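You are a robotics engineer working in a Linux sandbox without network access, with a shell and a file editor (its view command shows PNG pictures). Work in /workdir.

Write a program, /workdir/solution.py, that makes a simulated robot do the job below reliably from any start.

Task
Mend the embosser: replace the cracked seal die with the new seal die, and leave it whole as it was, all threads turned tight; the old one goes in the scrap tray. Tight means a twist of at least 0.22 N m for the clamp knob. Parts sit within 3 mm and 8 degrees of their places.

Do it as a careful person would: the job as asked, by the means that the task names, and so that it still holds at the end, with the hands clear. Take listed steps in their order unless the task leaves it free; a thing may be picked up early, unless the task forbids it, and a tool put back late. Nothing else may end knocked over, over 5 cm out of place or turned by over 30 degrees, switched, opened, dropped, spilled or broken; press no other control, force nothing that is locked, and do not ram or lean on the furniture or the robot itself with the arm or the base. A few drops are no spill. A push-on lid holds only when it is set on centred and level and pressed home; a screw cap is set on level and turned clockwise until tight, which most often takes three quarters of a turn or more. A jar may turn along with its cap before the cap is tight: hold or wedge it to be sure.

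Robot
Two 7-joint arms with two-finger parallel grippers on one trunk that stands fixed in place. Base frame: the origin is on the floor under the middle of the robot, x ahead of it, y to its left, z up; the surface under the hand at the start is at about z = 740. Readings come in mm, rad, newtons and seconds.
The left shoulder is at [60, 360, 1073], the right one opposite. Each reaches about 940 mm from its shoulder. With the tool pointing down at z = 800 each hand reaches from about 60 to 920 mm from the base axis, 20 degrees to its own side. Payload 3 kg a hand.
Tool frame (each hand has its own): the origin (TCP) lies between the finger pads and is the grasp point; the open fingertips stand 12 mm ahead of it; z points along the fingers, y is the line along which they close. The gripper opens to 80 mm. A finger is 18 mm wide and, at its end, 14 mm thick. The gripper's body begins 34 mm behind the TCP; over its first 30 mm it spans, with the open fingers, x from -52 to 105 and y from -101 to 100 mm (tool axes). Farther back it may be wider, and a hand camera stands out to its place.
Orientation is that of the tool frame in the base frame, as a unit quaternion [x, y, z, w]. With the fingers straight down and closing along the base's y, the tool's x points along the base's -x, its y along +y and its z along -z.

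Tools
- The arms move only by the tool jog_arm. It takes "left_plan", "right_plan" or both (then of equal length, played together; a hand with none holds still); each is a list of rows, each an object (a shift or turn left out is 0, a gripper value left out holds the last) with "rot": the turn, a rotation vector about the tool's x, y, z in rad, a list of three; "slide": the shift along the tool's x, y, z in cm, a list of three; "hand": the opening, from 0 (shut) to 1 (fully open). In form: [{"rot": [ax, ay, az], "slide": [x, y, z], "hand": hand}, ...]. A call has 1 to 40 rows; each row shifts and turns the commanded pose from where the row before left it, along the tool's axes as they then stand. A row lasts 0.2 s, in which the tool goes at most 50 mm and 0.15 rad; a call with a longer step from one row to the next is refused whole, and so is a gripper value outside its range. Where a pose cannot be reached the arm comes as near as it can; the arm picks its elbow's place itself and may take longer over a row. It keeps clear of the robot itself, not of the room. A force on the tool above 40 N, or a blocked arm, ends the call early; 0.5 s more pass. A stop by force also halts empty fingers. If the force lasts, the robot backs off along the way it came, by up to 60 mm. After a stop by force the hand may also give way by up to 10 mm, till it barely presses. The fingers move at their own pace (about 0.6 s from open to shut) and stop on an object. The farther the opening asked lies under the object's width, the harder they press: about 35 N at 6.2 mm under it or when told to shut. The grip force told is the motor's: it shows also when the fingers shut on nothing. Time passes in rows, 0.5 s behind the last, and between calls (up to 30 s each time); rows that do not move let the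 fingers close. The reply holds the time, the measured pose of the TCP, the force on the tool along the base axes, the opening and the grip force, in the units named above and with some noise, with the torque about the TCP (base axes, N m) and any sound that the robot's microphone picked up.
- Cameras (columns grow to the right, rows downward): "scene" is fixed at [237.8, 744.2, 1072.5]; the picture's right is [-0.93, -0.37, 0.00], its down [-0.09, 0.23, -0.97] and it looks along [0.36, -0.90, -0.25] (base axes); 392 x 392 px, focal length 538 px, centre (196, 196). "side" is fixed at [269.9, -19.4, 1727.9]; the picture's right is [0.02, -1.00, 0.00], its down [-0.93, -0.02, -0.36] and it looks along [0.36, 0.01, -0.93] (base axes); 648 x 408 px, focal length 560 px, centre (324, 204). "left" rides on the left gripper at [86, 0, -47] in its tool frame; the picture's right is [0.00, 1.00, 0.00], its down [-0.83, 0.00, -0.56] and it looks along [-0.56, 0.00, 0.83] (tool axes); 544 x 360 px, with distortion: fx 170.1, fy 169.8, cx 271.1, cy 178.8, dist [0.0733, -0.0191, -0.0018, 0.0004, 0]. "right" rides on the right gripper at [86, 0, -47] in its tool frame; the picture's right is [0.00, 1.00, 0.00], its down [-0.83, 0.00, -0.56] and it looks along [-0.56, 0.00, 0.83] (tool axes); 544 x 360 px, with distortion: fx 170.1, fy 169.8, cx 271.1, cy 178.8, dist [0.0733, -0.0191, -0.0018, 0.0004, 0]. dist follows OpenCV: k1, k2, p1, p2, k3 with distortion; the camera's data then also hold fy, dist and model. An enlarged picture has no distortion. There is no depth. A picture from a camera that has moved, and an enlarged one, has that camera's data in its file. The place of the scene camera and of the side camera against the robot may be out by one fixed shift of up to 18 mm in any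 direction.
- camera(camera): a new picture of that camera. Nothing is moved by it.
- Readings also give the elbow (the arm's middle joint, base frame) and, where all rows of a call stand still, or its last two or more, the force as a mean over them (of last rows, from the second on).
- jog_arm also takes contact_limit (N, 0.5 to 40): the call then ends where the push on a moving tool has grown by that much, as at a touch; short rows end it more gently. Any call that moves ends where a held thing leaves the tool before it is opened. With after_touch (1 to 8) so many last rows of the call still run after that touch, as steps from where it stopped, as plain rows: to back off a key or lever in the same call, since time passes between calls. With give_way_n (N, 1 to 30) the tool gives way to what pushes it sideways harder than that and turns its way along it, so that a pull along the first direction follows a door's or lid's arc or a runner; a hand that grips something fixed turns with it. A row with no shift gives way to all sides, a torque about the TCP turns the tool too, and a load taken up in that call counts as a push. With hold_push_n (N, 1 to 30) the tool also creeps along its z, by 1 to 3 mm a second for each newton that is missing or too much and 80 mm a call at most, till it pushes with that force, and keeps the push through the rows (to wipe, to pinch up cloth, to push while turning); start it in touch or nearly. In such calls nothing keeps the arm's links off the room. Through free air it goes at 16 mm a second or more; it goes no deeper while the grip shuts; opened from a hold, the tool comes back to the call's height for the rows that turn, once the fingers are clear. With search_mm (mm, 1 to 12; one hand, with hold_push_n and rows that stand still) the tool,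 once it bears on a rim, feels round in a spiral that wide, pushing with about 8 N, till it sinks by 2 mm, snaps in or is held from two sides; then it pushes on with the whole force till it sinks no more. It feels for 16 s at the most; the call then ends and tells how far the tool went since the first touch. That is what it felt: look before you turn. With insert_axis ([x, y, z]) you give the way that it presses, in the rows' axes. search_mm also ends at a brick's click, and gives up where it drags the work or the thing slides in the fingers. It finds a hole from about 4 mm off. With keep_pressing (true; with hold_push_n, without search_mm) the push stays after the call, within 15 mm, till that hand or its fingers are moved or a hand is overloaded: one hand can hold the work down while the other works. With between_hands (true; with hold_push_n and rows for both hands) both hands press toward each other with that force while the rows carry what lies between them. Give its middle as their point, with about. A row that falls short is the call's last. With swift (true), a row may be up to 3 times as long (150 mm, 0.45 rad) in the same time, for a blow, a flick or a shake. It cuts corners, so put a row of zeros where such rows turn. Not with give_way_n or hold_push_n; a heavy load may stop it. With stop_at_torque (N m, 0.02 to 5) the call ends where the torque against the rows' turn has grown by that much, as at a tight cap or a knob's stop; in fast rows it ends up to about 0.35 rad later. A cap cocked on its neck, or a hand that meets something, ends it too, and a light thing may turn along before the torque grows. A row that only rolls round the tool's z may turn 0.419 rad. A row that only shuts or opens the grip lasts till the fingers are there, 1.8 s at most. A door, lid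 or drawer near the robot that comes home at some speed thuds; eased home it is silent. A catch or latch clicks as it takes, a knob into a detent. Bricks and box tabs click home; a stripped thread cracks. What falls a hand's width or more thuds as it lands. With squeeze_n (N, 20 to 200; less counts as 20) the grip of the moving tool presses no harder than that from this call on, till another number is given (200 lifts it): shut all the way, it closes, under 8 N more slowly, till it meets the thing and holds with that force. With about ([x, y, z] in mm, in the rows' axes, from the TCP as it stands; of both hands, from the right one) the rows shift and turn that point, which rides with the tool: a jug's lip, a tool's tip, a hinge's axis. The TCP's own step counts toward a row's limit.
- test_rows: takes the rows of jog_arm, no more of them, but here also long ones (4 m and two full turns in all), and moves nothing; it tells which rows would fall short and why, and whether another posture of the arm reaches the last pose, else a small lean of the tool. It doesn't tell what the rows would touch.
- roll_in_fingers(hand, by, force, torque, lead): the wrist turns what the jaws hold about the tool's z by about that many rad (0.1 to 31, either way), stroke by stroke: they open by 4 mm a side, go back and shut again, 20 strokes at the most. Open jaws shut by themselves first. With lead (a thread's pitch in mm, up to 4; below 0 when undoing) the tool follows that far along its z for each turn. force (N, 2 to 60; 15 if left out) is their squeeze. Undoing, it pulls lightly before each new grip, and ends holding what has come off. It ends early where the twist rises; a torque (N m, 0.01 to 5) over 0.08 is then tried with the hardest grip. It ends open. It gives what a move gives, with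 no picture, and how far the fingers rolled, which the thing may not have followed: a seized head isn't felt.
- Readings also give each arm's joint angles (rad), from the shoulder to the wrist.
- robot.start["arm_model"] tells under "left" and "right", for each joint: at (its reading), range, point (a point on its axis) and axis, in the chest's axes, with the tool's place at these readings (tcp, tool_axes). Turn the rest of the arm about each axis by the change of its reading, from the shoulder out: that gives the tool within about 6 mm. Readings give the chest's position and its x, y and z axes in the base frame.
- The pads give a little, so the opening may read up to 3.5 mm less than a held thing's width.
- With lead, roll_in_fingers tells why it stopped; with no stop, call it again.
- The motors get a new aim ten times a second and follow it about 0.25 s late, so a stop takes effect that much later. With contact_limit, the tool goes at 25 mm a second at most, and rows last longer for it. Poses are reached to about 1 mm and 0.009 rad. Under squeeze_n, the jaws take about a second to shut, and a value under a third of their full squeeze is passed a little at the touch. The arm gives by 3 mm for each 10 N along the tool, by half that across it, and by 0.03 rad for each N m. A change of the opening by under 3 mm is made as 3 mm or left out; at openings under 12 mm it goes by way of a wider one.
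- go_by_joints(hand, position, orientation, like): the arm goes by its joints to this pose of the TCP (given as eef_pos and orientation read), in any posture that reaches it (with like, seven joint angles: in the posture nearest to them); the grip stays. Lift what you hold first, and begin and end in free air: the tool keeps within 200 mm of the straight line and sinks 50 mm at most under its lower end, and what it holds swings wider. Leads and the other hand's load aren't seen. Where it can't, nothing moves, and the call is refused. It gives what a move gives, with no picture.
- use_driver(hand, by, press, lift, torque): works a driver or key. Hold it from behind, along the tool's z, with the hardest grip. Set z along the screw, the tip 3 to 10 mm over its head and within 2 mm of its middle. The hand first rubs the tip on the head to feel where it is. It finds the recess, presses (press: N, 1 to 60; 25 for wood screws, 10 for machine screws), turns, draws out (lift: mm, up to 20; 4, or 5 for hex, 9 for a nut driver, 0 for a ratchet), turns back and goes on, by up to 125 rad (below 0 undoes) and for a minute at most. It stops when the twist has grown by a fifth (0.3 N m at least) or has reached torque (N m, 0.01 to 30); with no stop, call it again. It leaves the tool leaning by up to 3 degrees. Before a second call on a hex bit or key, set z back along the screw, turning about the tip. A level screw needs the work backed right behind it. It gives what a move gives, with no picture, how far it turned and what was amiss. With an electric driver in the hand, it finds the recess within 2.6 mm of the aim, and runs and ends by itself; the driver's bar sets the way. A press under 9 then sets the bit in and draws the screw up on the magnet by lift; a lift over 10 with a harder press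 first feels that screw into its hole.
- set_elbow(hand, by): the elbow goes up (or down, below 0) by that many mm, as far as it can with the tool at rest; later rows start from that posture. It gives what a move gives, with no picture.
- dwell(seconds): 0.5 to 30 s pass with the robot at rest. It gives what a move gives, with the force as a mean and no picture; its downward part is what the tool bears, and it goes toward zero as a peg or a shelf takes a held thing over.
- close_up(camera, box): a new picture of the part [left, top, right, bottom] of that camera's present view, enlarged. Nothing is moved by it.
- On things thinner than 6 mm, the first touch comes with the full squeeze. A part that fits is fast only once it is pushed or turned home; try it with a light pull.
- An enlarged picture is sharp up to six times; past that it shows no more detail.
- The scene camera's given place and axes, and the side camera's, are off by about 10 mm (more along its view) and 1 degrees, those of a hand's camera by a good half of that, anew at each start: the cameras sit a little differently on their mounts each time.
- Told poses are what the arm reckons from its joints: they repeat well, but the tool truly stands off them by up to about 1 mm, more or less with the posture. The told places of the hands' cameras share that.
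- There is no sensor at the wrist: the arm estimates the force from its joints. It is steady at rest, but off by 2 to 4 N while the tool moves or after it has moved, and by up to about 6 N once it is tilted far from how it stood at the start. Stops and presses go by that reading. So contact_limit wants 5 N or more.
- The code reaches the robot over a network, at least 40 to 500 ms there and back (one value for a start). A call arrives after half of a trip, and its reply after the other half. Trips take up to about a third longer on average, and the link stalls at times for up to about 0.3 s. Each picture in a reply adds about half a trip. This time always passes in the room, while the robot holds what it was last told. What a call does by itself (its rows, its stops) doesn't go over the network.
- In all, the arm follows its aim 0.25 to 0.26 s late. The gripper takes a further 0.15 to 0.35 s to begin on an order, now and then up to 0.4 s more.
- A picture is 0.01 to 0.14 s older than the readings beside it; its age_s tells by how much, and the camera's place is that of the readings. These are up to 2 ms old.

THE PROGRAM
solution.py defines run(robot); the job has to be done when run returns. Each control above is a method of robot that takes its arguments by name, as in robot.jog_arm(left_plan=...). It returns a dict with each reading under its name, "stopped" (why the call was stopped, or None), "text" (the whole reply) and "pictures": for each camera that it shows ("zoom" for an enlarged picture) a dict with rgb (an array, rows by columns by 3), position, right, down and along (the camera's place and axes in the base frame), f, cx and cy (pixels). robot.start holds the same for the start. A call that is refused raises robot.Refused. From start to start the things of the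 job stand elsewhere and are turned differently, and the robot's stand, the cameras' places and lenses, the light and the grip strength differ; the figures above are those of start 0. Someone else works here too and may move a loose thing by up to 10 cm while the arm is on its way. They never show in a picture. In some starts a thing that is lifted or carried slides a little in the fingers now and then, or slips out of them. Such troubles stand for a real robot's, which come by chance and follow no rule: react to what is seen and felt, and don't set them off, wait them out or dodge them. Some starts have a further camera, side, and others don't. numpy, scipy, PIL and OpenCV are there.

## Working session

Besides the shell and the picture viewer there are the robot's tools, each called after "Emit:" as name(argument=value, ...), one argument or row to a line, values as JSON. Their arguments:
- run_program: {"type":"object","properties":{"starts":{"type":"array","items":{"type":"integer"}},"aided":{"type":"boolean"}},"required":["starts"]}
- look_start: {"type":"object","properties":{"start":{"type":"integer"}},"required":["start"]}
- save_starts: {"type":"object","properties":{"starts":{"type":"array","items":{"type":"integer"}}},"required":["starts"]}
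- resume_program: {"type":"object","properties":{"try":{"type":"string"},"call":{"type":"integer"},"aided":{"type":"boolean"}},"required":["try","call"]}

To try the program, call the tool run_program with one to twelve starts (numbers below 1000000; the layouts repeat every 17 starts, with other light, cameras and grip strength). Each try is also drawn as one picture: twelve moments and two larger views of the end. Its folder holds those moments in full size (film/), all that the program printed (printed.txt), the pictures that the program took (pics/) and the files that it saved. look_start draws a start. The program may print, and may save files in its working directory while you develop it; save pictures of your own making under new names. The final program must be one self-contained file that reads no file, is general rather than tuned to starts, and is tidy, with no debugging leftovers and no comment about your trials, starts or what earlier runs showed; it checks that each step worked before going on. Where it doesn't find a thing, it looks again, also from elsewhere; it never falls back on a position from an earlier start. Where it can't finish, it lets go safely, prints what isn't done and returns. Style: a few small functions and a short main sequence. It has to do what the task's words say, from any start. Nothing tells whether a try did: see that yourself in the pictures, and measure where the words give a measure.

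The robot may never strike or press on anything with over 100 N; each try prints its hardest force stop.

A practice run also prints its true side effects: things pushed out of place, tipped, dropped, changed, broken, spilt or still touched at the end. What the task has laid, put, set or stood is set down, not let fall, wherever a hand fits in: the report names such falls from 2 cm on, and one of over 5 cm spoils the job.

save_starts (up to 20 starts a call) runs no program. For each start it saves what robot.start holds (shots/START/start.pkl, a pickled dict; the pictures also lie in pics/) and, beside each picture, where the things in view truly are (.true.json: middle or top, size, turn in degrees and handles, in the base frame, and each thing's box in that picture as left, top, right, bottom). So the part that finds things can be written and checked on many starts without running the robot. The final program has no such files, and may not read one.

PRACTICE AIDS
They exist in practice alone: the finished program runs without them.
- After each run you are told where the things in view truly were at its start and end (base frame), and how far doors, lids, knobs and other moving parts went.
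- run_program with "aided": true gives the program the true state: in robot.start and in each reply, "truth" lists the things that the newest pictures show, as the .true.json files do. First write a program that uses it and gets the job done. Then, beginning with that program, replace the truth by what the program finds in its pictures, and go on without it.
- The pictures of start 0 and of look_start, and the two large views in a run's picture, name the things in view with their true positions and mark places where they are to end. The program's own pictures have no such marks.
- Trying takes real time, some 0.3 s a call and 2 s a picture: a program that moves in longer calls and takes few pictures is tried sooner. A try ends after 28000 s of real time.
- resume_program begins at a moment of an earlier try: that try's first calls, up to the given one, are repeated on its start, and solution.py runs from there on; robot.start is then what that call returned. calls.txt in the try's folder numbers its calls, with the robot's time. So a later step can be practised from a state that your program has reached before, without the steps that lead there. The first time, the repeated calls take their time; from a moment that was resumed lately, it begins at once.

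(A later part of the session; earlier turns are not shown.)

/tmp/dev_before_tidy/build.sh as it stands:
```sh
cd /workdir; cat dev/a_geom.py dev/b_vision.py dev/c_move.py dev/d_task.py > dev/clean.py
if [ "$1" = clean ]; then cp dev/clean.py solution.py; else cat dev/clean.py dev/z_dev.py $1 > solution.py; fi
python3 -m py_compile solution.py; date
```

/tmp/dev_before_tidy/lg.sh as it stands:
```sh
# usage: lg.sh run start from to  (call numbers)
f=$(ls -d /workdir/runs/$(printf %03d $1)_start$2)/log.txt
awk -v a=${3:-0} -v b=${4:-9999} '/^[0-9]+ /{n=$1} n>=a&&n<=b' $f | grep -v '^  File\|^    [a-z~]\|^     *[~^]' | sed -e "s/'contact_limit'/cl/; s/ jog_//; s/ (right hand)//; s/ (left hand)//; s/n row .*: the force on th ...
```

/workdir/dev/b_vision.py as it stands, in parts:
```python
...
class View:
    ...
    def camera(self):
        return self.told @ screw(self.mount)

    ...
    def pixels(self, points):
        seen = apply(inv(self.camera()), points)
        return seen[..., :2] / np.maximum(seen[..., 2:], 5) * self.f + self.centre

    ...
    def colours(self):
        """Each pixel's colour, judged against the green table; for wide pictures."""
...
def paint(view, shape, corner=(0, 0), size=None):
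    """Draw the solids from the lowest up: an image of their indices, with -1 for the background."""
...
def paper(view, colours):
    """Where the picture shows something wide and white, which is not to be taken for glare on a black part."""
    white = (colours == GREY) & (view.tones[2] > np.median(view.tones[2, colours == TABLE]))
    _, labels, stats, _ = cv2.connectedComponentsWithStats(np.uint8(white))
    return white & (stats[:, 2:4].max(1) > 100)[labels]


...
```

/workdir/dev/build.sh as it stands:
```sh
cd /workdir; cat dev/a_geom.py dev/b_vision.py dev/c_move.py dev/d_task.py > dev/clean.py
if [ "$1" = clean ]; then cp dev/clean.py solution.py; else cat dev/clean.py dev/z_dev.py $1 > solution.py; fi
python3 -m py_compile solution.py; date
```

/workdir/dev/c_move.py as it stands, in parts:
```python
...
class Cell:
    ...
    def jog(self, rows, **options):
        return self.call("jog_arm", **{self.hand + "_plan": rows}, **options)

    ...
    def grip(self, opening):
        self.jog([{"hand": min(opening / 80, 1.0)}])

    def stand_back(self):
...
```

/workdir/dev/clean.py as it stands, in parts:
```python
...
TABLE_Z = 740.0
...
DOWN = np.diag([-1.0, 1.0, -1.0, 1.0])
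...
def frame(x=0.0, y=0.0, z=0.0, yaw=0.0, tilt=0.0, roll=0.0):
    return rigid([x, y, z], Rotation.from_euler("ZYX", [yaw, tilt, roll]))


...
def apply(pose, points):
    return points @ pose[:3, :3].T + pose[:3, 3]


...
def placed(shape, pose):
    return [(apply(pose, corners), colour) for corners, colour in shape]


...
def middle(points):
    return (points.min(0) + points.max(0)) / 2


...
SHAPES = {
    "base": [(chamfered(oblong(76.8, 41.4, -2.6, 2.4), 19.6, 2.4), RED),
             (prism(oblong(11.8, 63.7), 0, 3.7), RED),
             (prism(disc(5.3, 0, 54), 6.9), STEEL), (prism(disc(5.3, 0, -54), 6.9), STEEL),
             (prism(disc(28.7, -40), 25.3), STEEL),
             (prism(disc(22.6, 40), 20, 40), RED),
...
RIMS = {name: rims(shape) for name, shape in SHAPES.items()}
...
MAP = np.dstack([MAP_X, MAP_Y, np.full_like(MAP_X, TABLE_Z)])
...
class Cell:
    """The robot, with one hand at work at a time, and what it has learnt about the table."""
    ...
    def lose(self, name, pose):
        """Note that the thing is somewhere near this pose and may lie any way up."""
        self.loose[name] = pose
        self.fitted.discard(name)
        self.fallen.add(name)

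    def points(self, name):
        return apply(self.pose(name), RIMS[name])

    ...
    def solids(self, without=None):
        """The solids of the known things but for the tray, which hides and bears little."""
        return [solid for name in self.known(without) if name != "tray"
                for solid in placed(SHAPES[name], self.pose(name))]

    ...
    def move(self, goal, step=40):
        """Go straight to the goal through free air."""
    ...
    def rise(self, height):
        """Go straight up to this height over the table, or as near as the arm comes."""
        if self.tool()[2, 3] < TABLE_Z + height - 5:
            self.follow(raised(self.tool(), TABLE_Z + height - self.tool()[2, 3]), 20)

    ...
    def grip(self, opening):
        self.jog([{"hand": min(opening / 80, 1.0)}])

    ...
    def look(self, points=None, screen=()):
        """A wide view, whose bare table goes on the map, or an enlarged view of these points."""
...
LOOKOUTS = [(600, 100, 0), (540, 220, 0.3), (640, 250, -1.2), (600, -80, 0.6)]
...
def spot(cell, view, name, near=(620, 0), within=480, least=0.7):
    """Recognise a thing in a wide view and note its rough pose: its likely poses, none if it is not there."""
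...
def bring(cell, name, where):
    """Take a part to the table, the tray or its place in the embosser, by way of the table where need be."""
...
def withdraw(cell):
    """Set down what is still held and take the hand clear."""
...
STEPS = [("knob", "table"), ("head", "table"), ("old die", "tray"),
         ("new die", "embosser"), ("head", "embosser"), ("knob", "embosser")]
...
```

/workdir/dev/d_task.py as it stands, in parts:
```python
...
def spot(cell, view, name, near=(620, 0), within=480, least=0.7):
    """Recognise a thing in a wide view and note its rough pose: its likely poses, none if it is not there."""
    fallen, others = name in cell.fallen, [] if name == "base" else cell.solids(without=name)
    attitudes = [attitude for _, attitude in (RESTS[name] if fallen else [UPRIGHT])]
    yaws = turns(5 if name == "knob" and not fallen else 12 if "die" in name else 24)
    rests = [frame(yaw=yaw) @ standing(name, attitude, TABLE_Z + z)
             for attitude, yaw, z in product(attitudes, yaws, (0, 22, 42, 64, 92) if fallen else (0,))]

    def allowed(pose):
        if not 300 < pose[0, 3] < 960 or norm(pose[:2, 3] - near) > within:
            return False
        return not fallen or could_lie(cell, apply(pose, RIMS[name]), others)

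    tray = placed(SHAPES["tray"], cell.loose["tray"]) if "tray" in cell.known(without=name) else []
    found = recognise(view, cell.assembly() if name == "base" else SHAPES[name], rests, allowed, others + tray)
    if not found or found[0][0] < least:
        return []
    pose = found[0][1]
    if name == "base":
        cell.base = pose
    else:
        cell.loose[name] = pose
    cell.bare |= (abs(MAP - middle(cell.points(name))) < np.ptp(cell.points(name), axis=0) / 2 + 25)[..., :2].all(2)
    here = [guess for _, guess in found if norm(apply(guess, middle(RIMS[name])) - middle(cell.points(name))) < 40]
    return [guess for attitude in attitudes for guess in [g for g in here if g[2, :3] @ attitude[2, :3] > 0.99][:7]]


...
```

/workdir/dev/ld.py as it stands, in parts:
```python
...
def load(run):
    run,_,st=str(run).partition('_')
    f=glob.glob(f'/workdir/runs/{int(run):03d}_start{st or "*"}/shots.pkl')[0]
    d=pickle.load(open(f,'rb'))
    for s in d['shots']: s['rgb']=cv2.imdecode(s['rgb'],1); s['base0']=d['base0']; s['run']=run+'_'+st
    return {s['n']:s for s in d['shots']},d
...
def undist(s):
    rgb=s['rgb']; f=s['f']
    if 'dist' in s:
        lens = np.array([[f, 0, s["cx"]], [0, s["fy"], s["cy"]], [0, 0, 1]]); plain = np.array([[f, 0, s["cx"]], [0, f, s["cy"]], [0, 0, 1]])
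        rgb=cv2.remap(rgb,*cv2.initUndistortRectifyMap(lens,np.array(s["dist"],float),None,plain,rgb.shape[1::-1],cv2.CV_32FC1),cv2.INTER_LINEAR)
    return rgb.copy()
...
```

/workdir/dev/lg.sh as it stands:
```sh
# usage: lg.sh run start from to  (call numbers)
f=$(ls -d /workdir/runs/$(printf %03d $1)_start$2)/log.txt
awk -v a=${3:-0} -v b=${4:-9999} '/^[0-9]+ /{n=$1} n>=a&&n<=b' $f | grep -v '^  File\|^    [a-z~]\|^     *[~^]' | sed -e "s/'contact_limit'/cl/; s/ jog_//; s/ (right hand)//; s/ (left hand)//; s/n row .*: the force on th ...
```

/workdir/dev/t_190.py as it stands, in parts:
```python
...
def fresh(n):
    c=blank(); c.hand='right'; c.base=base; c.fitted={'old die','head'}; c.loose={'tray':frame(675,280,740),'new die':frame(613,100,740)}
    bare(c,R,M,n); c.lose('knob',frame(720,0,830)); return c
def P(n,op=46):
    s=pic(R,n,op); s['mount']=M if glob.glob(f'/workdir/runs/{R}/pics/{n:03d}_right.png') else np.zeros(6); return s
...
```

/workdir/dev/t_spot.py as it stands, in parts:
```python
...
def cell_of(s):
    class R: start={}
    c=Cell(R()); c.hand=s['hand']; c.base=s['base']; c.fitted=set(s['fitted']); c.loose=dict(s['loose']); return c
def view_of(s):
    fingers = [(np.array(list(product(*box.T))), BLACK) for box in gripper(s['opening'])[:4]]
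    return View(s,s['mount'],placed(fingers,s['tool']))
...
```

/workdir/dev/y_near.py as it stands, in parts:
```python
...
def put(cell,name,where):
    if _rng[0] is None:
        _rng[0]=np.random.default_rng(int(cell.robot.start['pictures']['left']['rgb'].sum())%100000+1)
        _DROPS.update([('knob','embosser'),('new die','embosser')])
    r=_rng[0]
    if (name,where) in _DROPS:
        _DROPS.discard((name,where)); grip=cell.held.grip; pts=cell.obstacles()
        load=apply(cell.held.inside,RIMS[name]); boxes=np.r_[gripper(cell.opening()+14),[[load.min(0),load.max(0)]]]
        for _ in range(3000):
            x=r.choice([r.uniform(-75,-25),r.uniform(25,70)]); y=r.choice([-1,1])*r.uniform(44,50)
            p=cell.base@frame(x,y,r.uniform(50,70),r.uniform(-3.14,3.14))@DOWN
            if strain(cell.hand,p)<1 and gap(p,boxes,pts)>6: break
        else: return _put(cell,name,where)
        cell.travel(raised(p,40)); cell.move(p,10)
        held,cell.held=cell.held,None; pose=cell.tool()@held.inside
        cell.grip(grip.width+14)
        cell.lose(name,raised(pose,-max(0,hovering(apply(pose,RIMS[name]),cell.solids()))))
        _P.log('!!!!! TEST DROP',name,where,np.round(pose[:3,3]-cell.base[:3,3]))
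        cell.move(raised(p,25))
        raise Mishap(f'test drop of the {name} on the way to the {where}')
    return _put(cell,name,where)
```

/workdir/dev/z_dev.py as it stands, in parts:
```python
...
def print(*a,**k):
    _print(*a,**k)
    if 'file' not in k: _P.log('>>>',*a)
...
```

```bash
cat /tmp/r0.txt /tmp/r1.txt; cd /workdir/dev; cat > /tmp/t.py <<'EOF'
import sys; sys.path.insert(0,'/workdir/dev')
from t_190 import *
pal=np.uint8([[0,160,0],[255,0,0],[255,255,0],[160,90,0],[0,0,0],[170,170,255]]); ims=[]
for n in (48,52,55,60):
    s=P(n); v=view_of(s); c=fresh(n); col=v.colours(); b=pal[col]; b[paper(v,col)]=255
    a=undist(s); k=np.uint8(paint(v,v.screen+c.solids('knob')+placed(SHAPES['tray'],c.loose['tray']))>=0)
    cv2.drawContours(a,cv2.findContours(k,cv2.RETR_LIST,cv2.CHAIN_APPROX_NONE)[0],-1,(0,255,255),1)
    if spot(c,v,'knob'): cv2.circle(b,tuple(np.int32(v.pixels(middle(c.points('knob'))))),14,(255,0,255),1)
    ims.append(np.hstack([a,b]))
Image.fromarray(np.vstack(ims)).save('/tmp/m.png')
EOF
python3 /tmp/t.py
```

```text
38_41 51 knob False [(0.81, 18), (0.82, 94)]
38_63 88 knob False [(0.0, -1), (0.72, 4)]
51_76 82 head False [(0.41, -1), (0.0, -1)]
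cal 0.82 [679.9  -0.9 740. ] [ 4.4146e+00  3.8410e-01  7.8064e+00 -8.1000e-03 -3.2000e-03 -8.4000e-03]
```

View /tmp/m.png

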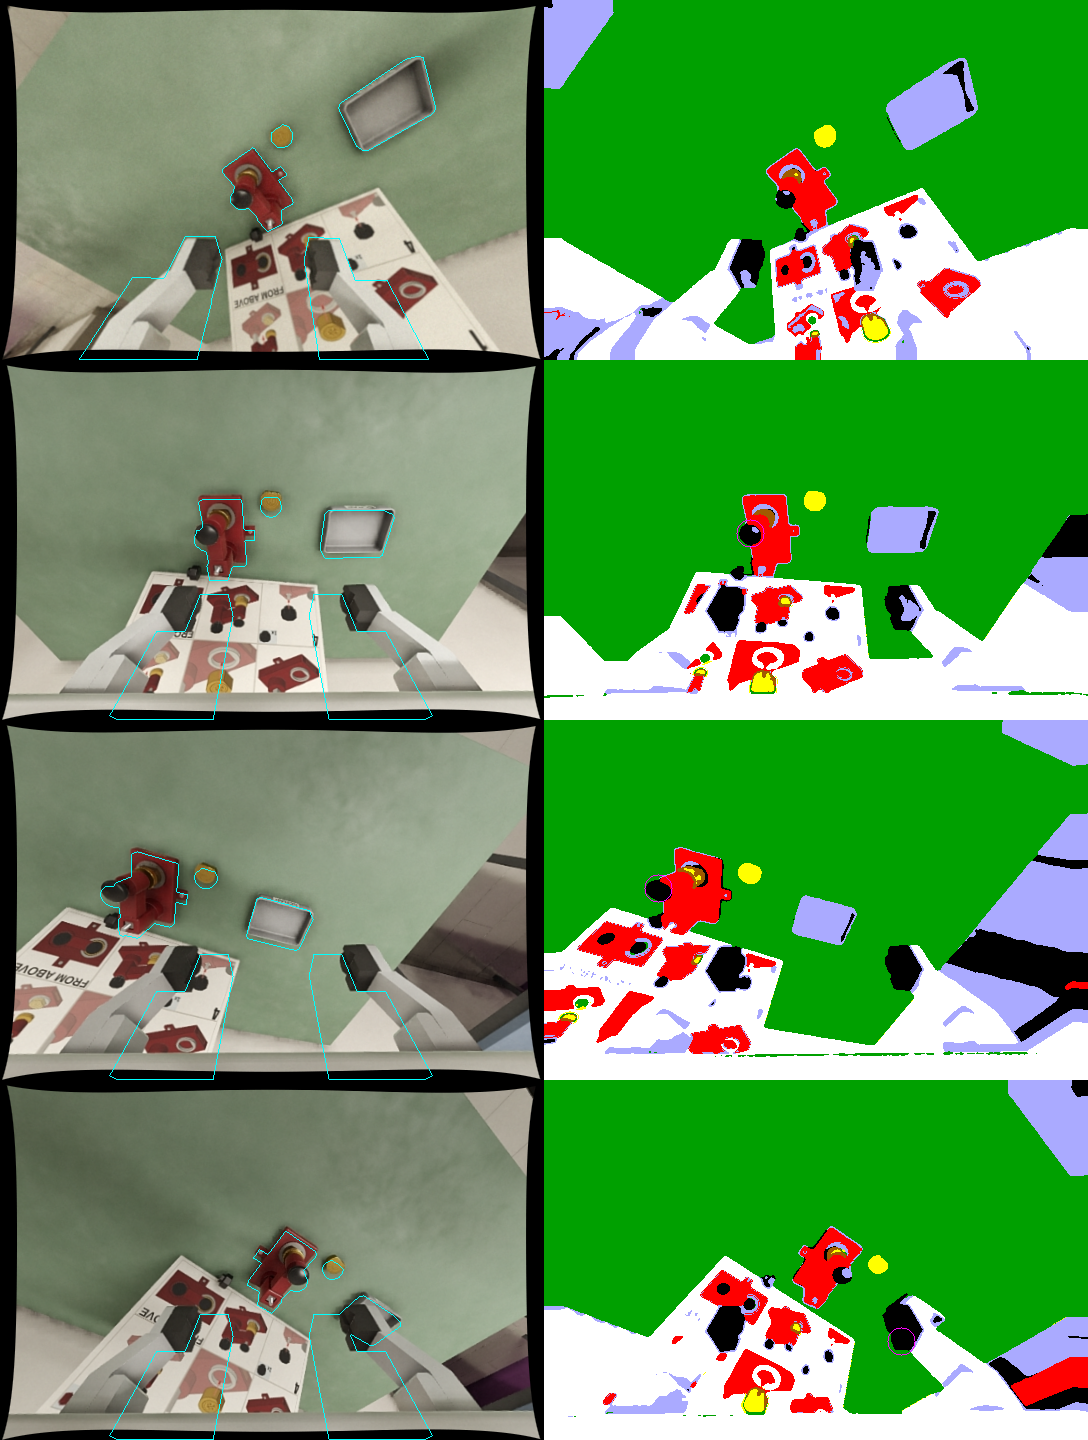

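```bash
cd /workdir/dev; cat > /tmp/t.py <<'EOF'
import sys; sys.path.insert(0,'/workdir/dev')
from t_spot import *
pal=np.uint8([[0,160,0],[255,0,0],[255,255,0],[160,90,0],[0,0,0],[170,170,255]]); ims=[]
for run,n in (('38_41',51),('38_63',88)):
    S,d=load(run); s=S[n]; v=view_of(s); c=cell_of(s); c.bare=d['bare'].copy(); col=v.colours(); b=pal[col]; b[paper(v,col)]=255
    t=s['truth']['clamp knob']; print(s['stack'],t,s['held'] and s['held'][0])
    a=undist(s); k=np.uint8(paint(v,v.screen+c.solids('knob')+placed(SHAPES['tray'],c.loose['tray']))>=0)
    cv2.drawContours(a,cv2.findContours(k,cv2.RETR_LIST,cv2.CHAIN_APPROX_NONE)[0],-1,(0,255,255),1)
    if spot(c,v,'knob',t['centre'][:2],200): cv2.circle(b,tuple(np.int32(v.pixels(middle(c.points('knob'))))),14,(255,0,255),1)
    ims.append(np.hstack([a,b]))
Image.fromarray(np.vstack(ims)).save('/tmp/m.png')
EOF
python3 /tmp/t.py
```

```text
['pick', 'work_with', 'g', 'calibrate', 'look', 'call'] {'name': 'clamp knob', 'centre': [561.0, -99.0, 752.0], 'size': [38.0, 38.0, 24.0], 'yaw': 67.0, 'tilt': 0, 'foot_top_z': [740.0, 764.0], 'n': 51} None
['run', 'bring', 'pick', 'locate', 'look', 'call'] {'name': 'clamp knob', 'centre': [710.0, -10.0, 752.0], 'size': [38.0, 38.0, 24.0], 'yaw': -112.0, 'tilt': 0, 'foot_top_z': [740.0, 764.0], 'n': 88} NoneTraceback (most recent call last):
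  File "/tmp/t.py", line 11, in <module>
    Image.fromarray(np.vstack(ims)).save('/tmp/m.png')
    ^^^^^
NameError: name 'Image' is not defined
```

View /tmp/m.png

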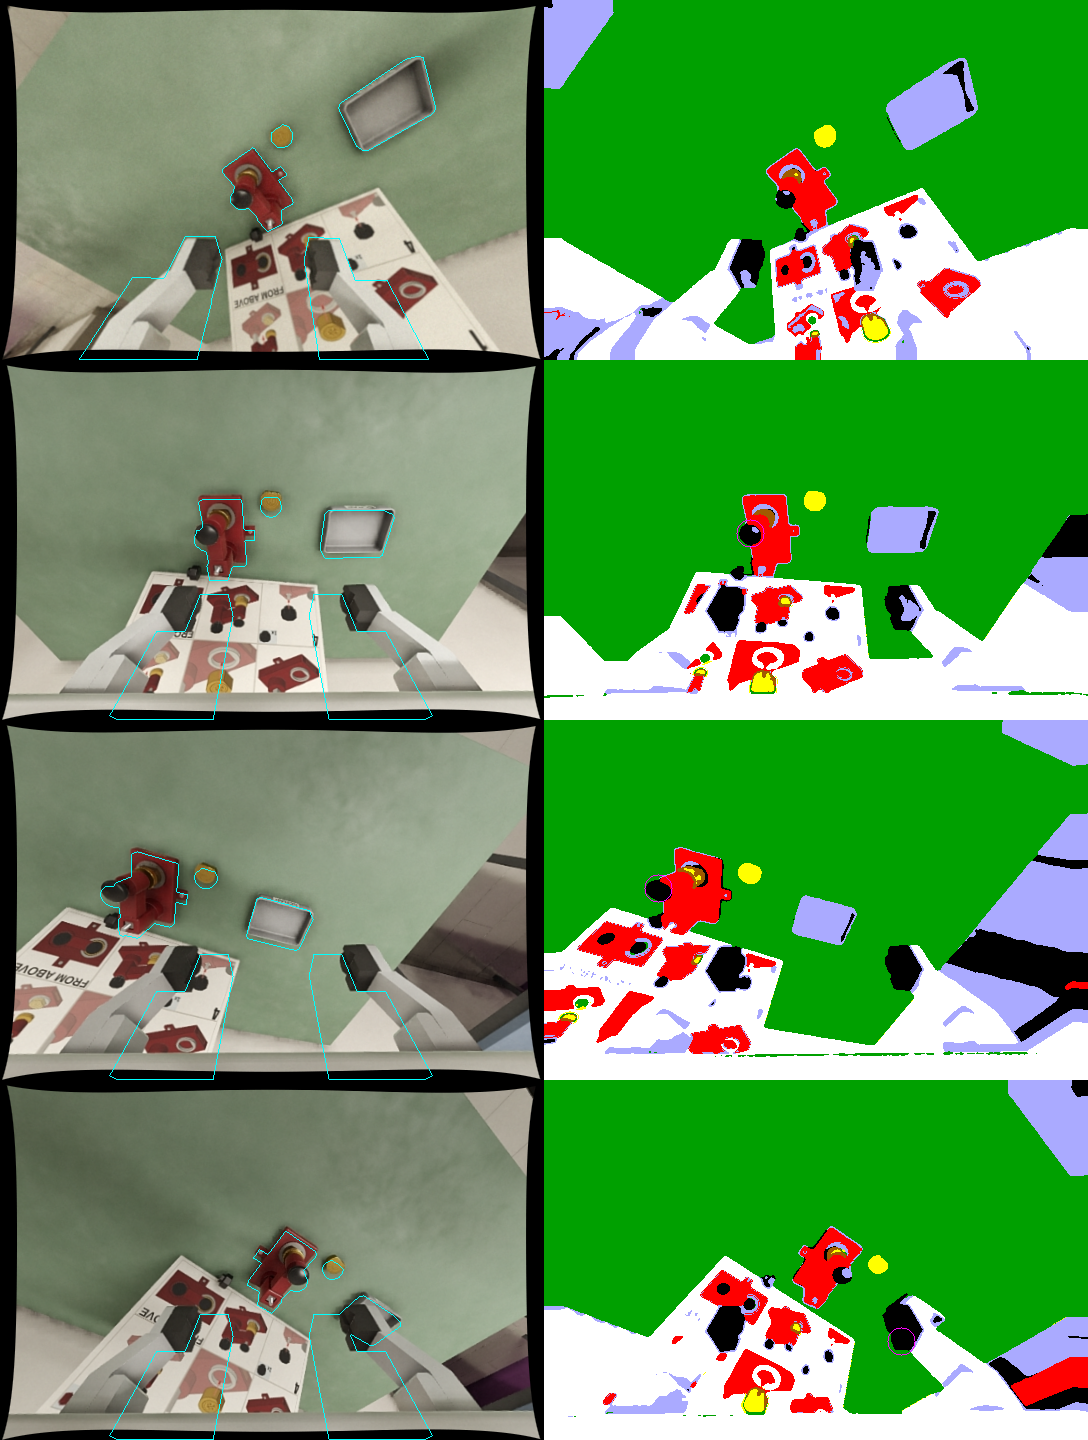

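```bash
cd /workdir && cat > dev/y_190.py <<'EOF'

# ---- practice only: takes up try 054_start190 after its slip
def _test(robot):
    cell=Cell(robot); cell.hand='right'
    robot.start=dict(robot.start); robot.start.update(robot._r.camera(camera='right'))
    robot.start['pictures']=dict(robot.start['pictures'],**robot._r.camera(camera='left')['pictures'])
    cell.mounts['right'][:]=[4.4146,.384,7.806,-.0081,-.0032,-.0084]
    cell.base=cell.bases['right']=frame(679.9,-0.9,740)
    cell.fitted={'old die','head'}
    cell.loose={'tray':frame(675,280,740),'new die':frame(613,100,740)}
    cell.lose('knob',frame(700,-30,760))
    cell.grip(46); cell.rise(280)
    for x,y,yaw in LOOKOUTS[:2]+LOOKOUTS[3:]:
        cell.move(frame(x,-y,TABLE_Z+290,-yaw,0.15)@DOWN); cell.look()
    for n in ('base','tray','new die'):
        cell.bare |= (abs(MAP - middle(cell.points(n))) < np.ptp(cell.points(n), axis=0) / 2 + 25)[..., :2].all(2)
    try:
        for step in STEPS: bring(cell,*step)
        print('done')
    except (Mishap,Failure) as t: print('Stopped',t)
    withdraw(cell)
EOF
bash dev/build.sh dev/y_190.py
```

```text
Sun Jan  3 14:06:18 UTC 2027
```

Emit:
resume_program(
  try="054_start190",
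  call=27,
  aided=true,
)

```text
start 190: the program ran to its end; ended at 953 s after 310 calls; force stops 1, the hardest at 40 N; side effects: none; picture: runs/055_start190/film.png
truly, at the start (base frame, mm): seal die middle [613.0, 100.0, 748.0], turned -98.0 degrees; embosser head middle [680.0, 0.0, 806.0], turned -90.0 degrees; clamp knob middle [720.0, 0.0, 842.0], turned -90.0 degrees; cracked seal die middle [642.0, 0.0, 768.0], turned -90.0 degrees; scrap tray top [675.0, 280.0, 744.0], turned -90.0 degrees; embosser plunger middle [640.0, 0.0, 815.0], slid to -0.0 (shut 0.0, open 4.0); scrap tray middle [675.0, 280.0, 754.0], turned -90.0 degrees; leaflet middle [907.0, -1.0, 873.0], turned -97.0 degrees
truly, at the end (base frame, mm): seal die middle [643.0, 0.0, 768.0], turned -90.0 degrees; embosser head middle [680.0, 0.0, 806.0], turned -90.0 degrees; clamp knob middle [720.0, 0.0, 842.0], turned 170.0 degrees; cracked seal die middle [673.0, 279.0, 752.0], turned 121.0 degrees; scrap tray top [675.0, 280.0, 744.0], turned -90.0 degrees; scrap tray middle [675.0, 280.0, 754.0], turned -90.0 degrees
truly, parts that move: embosser plunger slides from 0 (shut) to 4 (open) mm: -0 at the start, -0 to -0 on the way, -0 at the end
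Trying again: the fingers met something over the knob
Trying again: the fingers met something over the knob
Trying again: the fingers met something over the knob
Trying again: the fingers met something over the knob
Trying again: the knob slipped out of the fingers
done
```

```bash
cd /workdir && bash dev/lg.sh 55 190 0 200 240 | grep -v "camera\|close_up" | grep "route\|>>>\|examine\|spot\|measure\|FIT\|TOUCH\|OOR\|force" | sed 's/\[0\.[^]]*\]//' | cut -c1-190 | head -60; grep -n "40 N\|above" runs/055_start190/log.txt | cut -c1-260
```

```text
 spot knob 35  knob at [775.4 -99.4 757.3] ypr [-120. -90. 0.] MID [783.3 -87.9 757.3] lean 90 TRUE [783.0 -88.0 758.0] yaw -8.0 tilt 90 (n10) 10.1s
 spot knob 35  knob at [775.3 -99.6 757.3] ypr [-120. -90. 0.] MID [783.2 -88.1 757.3] lean 90 TRUE [783.0 -88.0 758.0] yaw -8.0 tilt 90 (n12) 9.0s
 examine True  knob at [ 781.2 -101. 757.1] ypr [ 0.6 89.3 -80.9] MID [783.6 -88.9 757.2] lean 90 TRUE [783.0 -88.0 758.0] yaw -8.0 tilt 90 (n18) 2.7s
 route knob table -> table right grip w27 grasp yaw 2 lean 88 goal [ 548. -250. 757.] yaw -0 lean 90 1.4s
 route knob table -> table right grip w27 grasp yaw 2 lean 88 goal [ 548. -250. 757.] yaw -0 lean 90 1.2s
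 measure True  knob at [ 782.3 -101. 757.1] ypr [ -0.1 89.3 -80.9] MID [784.8 -88.8 757.2] lean 90 TRUE [783.0 -88.0 758.0] yaw -8.0 tilt 90 (n22) 0.1s
24 t268 r 8 {cl: 7} [780.5 -88.1 773.7] yaw 164 F  Mz 0.08 op 38.2 0.1 q 0.0 1.1 0.5 -2.0 TOUCH 
>>> Trying again: the fingers met something over the knob
 spot knob 35  knob at [ 781.6 -101. 757.3] ypr [-105. -90. 0.] MID [785.8 -88.9 757.3] lean 90 TRUE [783.0 -88.0 758.0] yaw -8.0 tilt 90 (n28) 9.6s
 examine True  knob at [ 781.2 -100.9 757. ] ypr [ -95.4 89. -176.6] MID [783.7 -88.8 756.8] lean 91 TRUE [783.0 -88.0 758.0] yaw -8.0 tilt 90 (n34) 2.8s
 route knob table -> table right grip w27 grasp yaw -9 lean 89 goal [ 548. -250. 757.] yaw -0 lean 90 1.4s
 route knob table -> table right grip w27 grasp yaw -9 lean 89 goal [ 548. -250. 757.] yaw -0 lean 90 1.2s
 measure True  knob at [ 781.4 -101. 757. ] ypr [ -95.2 89. -176.6] MID [783.7 -88.9 756.8] lean 91 TRUE [783.0 -88.0 758.0] yaw -8.0 tilt 90 (n38) 0.1s
40 t306 r 8 {cl: 7} [783.0 -88.1 758.6] yaw 165 F [-0.3 -0.4 -0.9] Mz -0.05 op 38.2 0.0 q 0.1 1.1 0.4 -2.0 TOUCH 
 route knob table -> table right grip w24 grasp yaw -8 lean 89 goal [ 548. -250. 757.] yaw -0 lean 90 0.1s
 FIT knob at [ 547.4 -249.9 777. ] ypr [155.3 89.6 155.1] MID [ 559.3 -249.8 776.9] lean 90 TRUE [782.0 -86.0 758.0] yaw -15.0 tilt 90 (n46)
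 spot knob 35  knob at [768.9 -83.8 749.6] ypr [-15. 57.3 0. ] MID [780.1 -87.4 758.2] lean 57 TRUE [782.0 -86.0 758.0] yaw -15.0 tilt 90 (n52) 8.4s
 spot knob 35  knob at [780. -98.1 757.3] ypr [-105. -90. 0.] MID [784.1 -86. 757.3] lean 90 TRUE [782.0 -86.0 758.0] yaw -15.0 tilt 90 (n54) 10.7s
 examine True  knob at [778.4 -99.1 757.9] ypr [ -74.8 87.8 -148.6] MID [782.8 -87. 757.5] lean 92 TRUE [782.0 -86.0 758.0] yaw -15.0 tilt 90 (n60) 2.7s
 route knob table -> table right grip w35 grasp yaw -0 lean 98 goal [ 548. -250. 757.] yaw -0 lean 90 0.5s
 route knob table -> table right grip w35 grasp yaw -0 lean 98 goal [ 570. -230. 757.] yaw 135 lean 90 0.4s
 measure True  knob at [778.1 -98.8 757.9] ypr [ -74.7 87.8 -148.6] MID [782.6 -86.7 757.5] lean 92 TRUE [782.0 -86.0 758.0] yaw -15.0 tilt 90 (n64) 0.1s
66 t360 r 8 {cl: 7} [781.3 -85.5 781.2] yaw 74 F  Mz -0.07 op 46.5 0.1 q 0.1 1.1 0.3 -0.8 TOUCH 
>>> Trying again: the fingers met something over the knob
 spot knob 35  knob at [779.7 -98.7 757.3] ypr [-105. -90. 0.] MID [783.8 -86.6 757.3] lean 90 TRUE [782.0 -86.0 758.0] yaw -15.0 tilt 90 (n70) 7.0s
 examine True  knob at [778.7 -98.8 757.3] ypr [179. -89.5 76.3] MID [782.7 -86.7 757.3] lean 90 TRUE [782.0 -86.0 758.0] yaw -15.0 tilt 90 (n76) 3.0s
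 route knob table -> table right grip w35 grasp yaw 180 lean 98 goal [ 550. -290. 757.] yaw -135 lean 90 0.5s
 route knob table -> table right grip w35 grasp yaw 180 lean 98 goal [ 578. -250. 757.] yaw 180 lean 90 0.4s
 measure True  knob at [778.4 -98.9 757.3] ypr [178. -89.5 76.3] MID [782.7 -86.8 757.3] lean 90 TRUE [782.0 -86.0 758.0] yaw -15.0 tilt 90 (n80) 0.1s
82 t394 r 8 {cl: 7} [782.2 -86.5 778.3] yaw 74 F [1.3 -0.8 -0.9] Mz -0.07 op 46.5 0.1 q 0.1 1.1 0.4 -0.8 TOUCH 
>>> Trying again: the fingers met something over the knob
 spot knob 35  knob at [774.8 -96.5 757.3] ypr [-120. -90. 0.] MID [782.8 -85. 757.3] lean 90 TRUE [782.0 -86.0 758.0] yaw -15.0 tilt 90 (n86) 10.3s
 examine True  knob at [778.9 -98.7 756.8] ypr [-119.1 89.6 165.3] MID [782.9 -86.5 756.6] lean 90 TRUE [782.0 -86.0 758.0] yaw -15.0 tilt 90 (n92) 2.8s
 route knob table -> table right grip w35 grasp yaw -0 lean 98 goal [ 570. -260. 757.] yaw 135 lean 90 0.5s
 route knob table -> table right grip w35 grasp yaw -0 lean 98 goal [ 550. -270. 757.] yaw -45 lean 90 0.5s
 measure True  knob at [778.5 -98.2 756.8] ypr [-120.2 89.6 165.3] MID [782.8 -86.1 756.6] lean 90 TRUE [782.0 -86.0 758.0] yaw -15.0 tilt 90 (n96) 0.1s
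98 t434 r 8 {cl: 7} [781.4 -85.2 774.5] yaw 75 F [-1.2 -1.2 -1.4] Mz -0.03 op 46.5 0.1 q 0.1 1.1 0.4 -0.8 TOUCH 
>>> Trying again: the fingers met something over the knob
 spot knob 35  knob at [779.8 -98.8 757.3] ypr [-105. -90. 0.] MID [783.9 -86.7 757.3] lean 90 TRUE [782.0 -86.0 758.0] yaw -15.0 tilt 90 (n102) 9.1s
 examine True  knob at [778.6 -98.8 757.4] ypr [ -41.6 89. -115.8] MID [782.9 -86.7 757.3] lean 90 TRUE [782.0 -86.0 758.0] yaw -15.0 tilt 90 (n108) 2.8s
 route knob table -> table right grip w35 grasp yaw -0 lean 90 goal [ 572. -220. 757.] yaw 180 lean 90 0.5s
 route knob table -> table right grip w35 grasp yaw -0 lean 90 goal [ 550. -270. 757.] yaw -45 lean 90 0.5s
 measure True [1.0] knob at [778.5 -98.5 757.4] ypr [ -41.9 89. -115.8] MID [782.9 -86.4 757.3] lean 90 TRUE [782.0 -86.0 758.0] yaw -15.0 tilt 90 (n112) 0.1s
 route knob table -> table right grip w35 grasp yaw -0 lean 90 goal [ 550. -240. 757.] yaw -45 lean 90 0.1s
 FIT knob at [ 551.3 -239.6 778.3] ypr [-110.2 89.8 -65.9] MID [ 561.5 -249.7 778.3] lean 90 TRUE [559.0 -248.0 778.0] yaw -135.0 tilt 89 (n120)
 spot knob 35  knob at [ 562. -263.6 757.3] ypr [-75. -90. 0.] MID [ 557.8 -251.5 757.3] lean 90 TRUE [558.0 -248.0 758.0] yaw -136.0 tilt 90 (n126) 4.5s
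 examine True  knob at [ 549.6 -239.9 757.4] ypr [-141.5 88.3 -95.6] MID [ 559.7 -250.1 757.5] lean 90 TRUE [558.0 -248.0 758.0] yaw -136.0 tilt 90 (n132) 3.0s
 route knob table -> table right grip w35 grasp yaw 180 lean 60 goal [ 557. -217. 743.] yaw -45 lean 15 1.0s
 route knob table -> table right grip w35 grasp yaw 180 lean 60 goal [ 564. -250. 743.] yaw 180 lean 15 0.7s
 measure True  knob at [ 550.3 -239.4 757.4] ypr [-143.4 88.3 -95.6] MID [ 560.1 -249.8 757.5] lean 90 TRUE [558.0 -248.0 758.0] yaw -136.0 tilt 90 (n136) 0.1s
 route knob table -> table right grip w35 grasp yaw -180 lean 60 goal [ 557. -217. 743.] yaw -45 lean 15 0.2s
>>> Trying again: the knob slipped out of the fingers
 spot knob 35  knob at [ 555.6 -354.4 749.6] ypr [-150. 57.3 0. ] MID [ 545.3 -361.3 758.2] lean 57 TRUE [547.0 -359.0 758.0] yaw -94.0 tilt 90 (n145) 9.7s
 spot knob 35  knob at [ 535.3 -360.8 757.3] ypr [180. -90. 0.] MID [ 547.2 -360.8 757.3] lean 90 TRUE [547.0 -359.0 758.0] yaw -94.0 tilt 90 (n147) 4.8s
 examine True  knob at [ 535.3 -358.4 756.9] ypr [51.6 88.8 56. ] MID [ 547.3 -359.7 757. ] lean 89 TRUE [547.0 -359.0 758.0] yaw -94.0 tilt 90 (n153) 3.1s
 route knob table -> table right grip w35 grasp yaw -0 lean 38 goal [ 586. -250. 743.] yaw -0 lean 15 0.8s
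 route knob table -> table right grip w35 grasp yaw -0 lean 38 goal [ 587. -247. 743.] yaw -45 lean 15 0.9s
 measure True  knob at [ 535.2 -357.6 756.9] ypr [50.8 88.8 56. ] MID [ 547.3 -359. 757. ] lean 89 TRUE [547.0 -359.0 758.0] yaw -94.0 tilt 90 (n157) 0.1s
 route knob table -> table right grip w35 grasp yaw 0 lean 37 goal [ 560. -224. 743.] yaw 90 lean 15 0.1s
 FIT knob at [ 560.4 -223.7 763. ] ypr [92.5 15.3 -0.4] MID [ 560.1 -219.5 775.1] lean 15 TRUE [560.0 -221.0 775.0] yaw -22.0 tilt 16 (n165)
57:41 jog_ t308 r 1  [783.0, -87.8, 759.9] yaw 165 F [0.1, -1.4, 2.4] Mz -0.14 op 23.9 34.9 q 0.1 1.1 0.4 -2.0 on the tool passed its limit at 40 N (the readings are from after the stop) 
```

View /workdir/runs/055_start190/film.png

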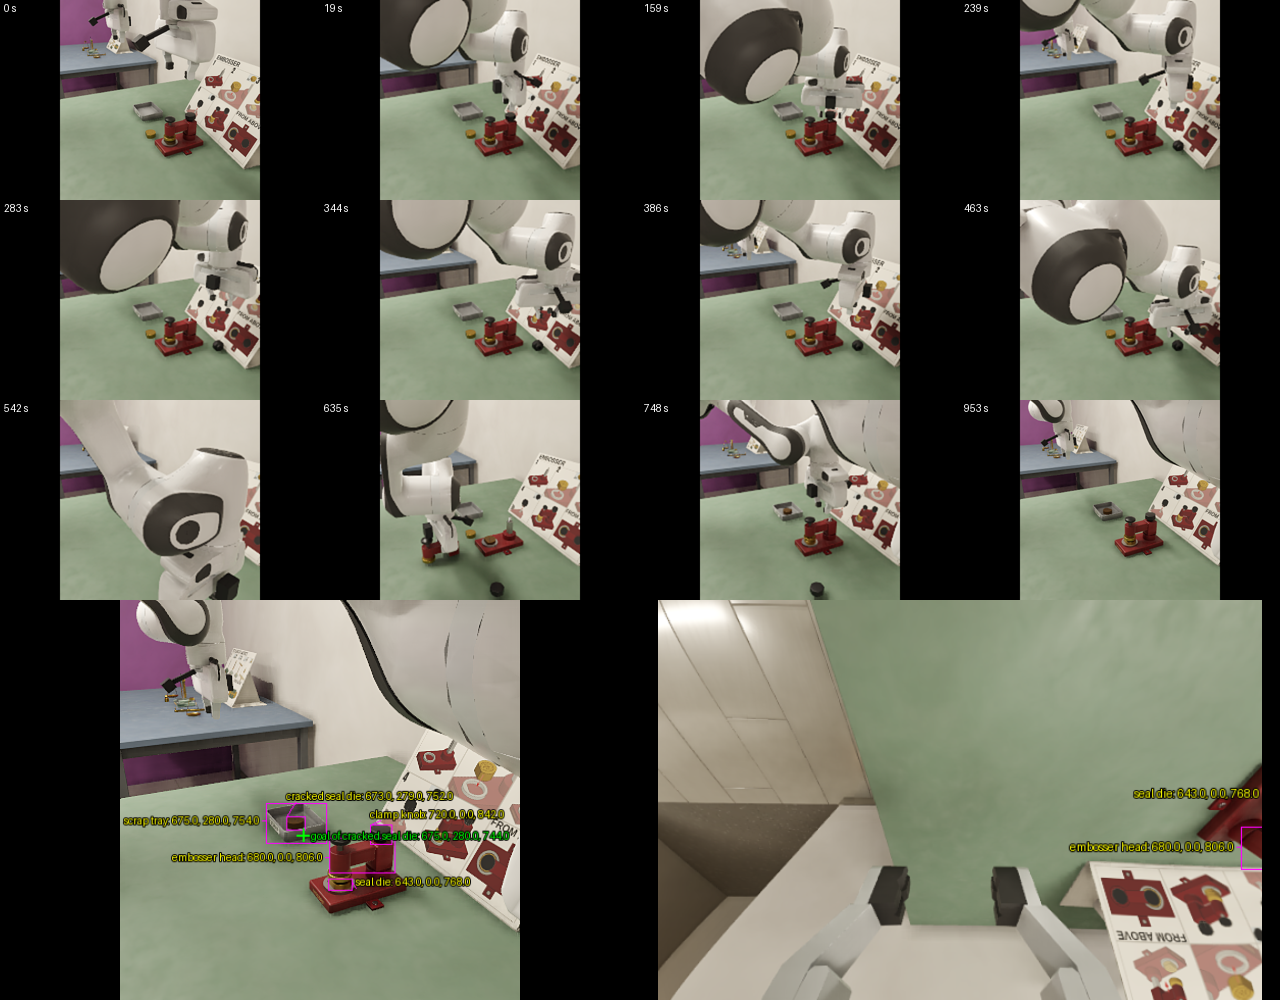

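```bash
cd /workdir && python3 - <<'EOF'
p='dev/d_task.py'; s=open(p).read()
old=s[s.index('    cell.bare |= (abs(MAP - middle(cell.points(name)))'):s.index('    return [guess for attitude in attitudes')]
new='''    centre, size = middle(cell.points(name)), np.ptp(cell.points(name), axis=0)
    cell.bare |= (abs(MAP - centre) < size / 2 + (0 if fallen else 25))[..., :2].all(2)
    here = [guess for _, guess in found if norm(apply(guess, middle(RIMS[name])) - centre) < 40]
'''
s=s.replace(old,new); open(p,'w').write(s)
p='dev/c_move.py'; s=open(p).read()
s=s.replace('''        self.jog([{"hand": min(opening / 80, 1.0)}])
''','''        """Move the fingers, a second time if a force has halted them."""
        rows = [{"hand": min(opening / 80, 1.0)}]
        if "force" in (self.jog(rows)["stopped"] or ""):
            self.jog(rows)
'''); open(p,'w').write(s)
EOF
bash dev/build.sh dev/y_190.py
```

```text
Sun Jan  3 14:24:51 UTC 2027
```

Emit:
resume_program(
  try="054_start190",
  call=27,
  aided=true,
)

```text
start 190: the program ran to its end; ended at 709 s after 200 calls; force stops 0; side effects: none; picture: runs/056_start190/film.png
truly, at the start (base frame, mm): seal die middle [613.0, 100.0, 748.0], turned -98.0 degrees; embosser head middle [680.0, 0.0, 806.0], turned -90.0 degrees; clamp knob middle [720.0, 0.0, 842.0], turned -90.0 degrees; cracked seal die middle [642.0, 0.0, 768.0], turned -90.0 degrees; scrap tray top [675.0, 280.0, 744.0], turned -90.0 degrees; embosser plunger middle [640.0, 0.0, 815.0], slid to -0.0 (shut 0.0, open 4.0); scrap tray middle [675.0, 280.0, 754.0], turned -90.0 degrees; leaflet middle [907.0, -1.0, 873.0], turned -97.0 degrees
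truly, at the end (base frame, mm): seal die middle [643.0, 0.0, 768.0], turned -90.0 degrees; embosser head middle [680.0, 0.0, 806.0], turned -90.0 degrees; clamp knob middle [720.0, 0.0, 842.0], turned -32.0 degrees; cracked seal die middle [677.0, 278.0, 752.0], turned -120.0 degrees; scrap tray top [675.0, 280.0, 744.0], turned -90.0 degrees; scrap tray middle [675.0, 280.0, 754.0], turned -90.0 degrees
truly, parts that move: embosser plunger slides from 0 (shut) to 4 (open) mm: -0 at the start, -0 to -0 on the way, -0 at the end
done
```

```bash
cd /workdir && sed -e "s/_DROPS.update(.*/_DROPS.update([('knob','table'),[('old die','tray'),('new die','embosser')][int(_rng[0].integers(2))],('knob','embosser')])/" -e "s/x=r.choice(\[r.uniform(-75,-25),r.uniform(25,70)\]); y=r.choice(\[-1,1\])\*r.uniform(44,50)/x=r.uniform(62,82); y=r.choice([-1,1])*r.uniform(5,44)/" -e "s/r.uniform(50,70),r.uniform(-3.14/r.uniform(50,120),r.uniform(-3.14/" dev/y_near.py > dev/y_back.py; diff dev/y_near.py dev/y_back.py; bash dev/build.sh dev/y_back.py
```

```text
7c7
<         _DROPS.update([('knob','embosser'),('new die','embosser')])
---
>         _DROPS.update([('knob','table'),[('old die','tray'),('new die','embosser')][int(_rng[0].integers(2))],('knob','embosser')])
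13,14c13,14
<             x=r.choice([r.uniform(-75,-25),r.uniform(25,70)]); y=r.choice([-1,1])*r.uniform(44,50)
<             p=cell.base@frame(x,y,r.uniform(50,70),r.uniform(-3.14,3.14))@DOWN
---
>             x=r.uniform(62,82); y=r.choice([-1,1])*r.uniform(5,44)
>             p=cell.base@frame(x,y,r.uniform(50,120),r.uniform(-3.14,3.14))@DOWN
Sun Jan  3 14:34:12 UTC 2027
```

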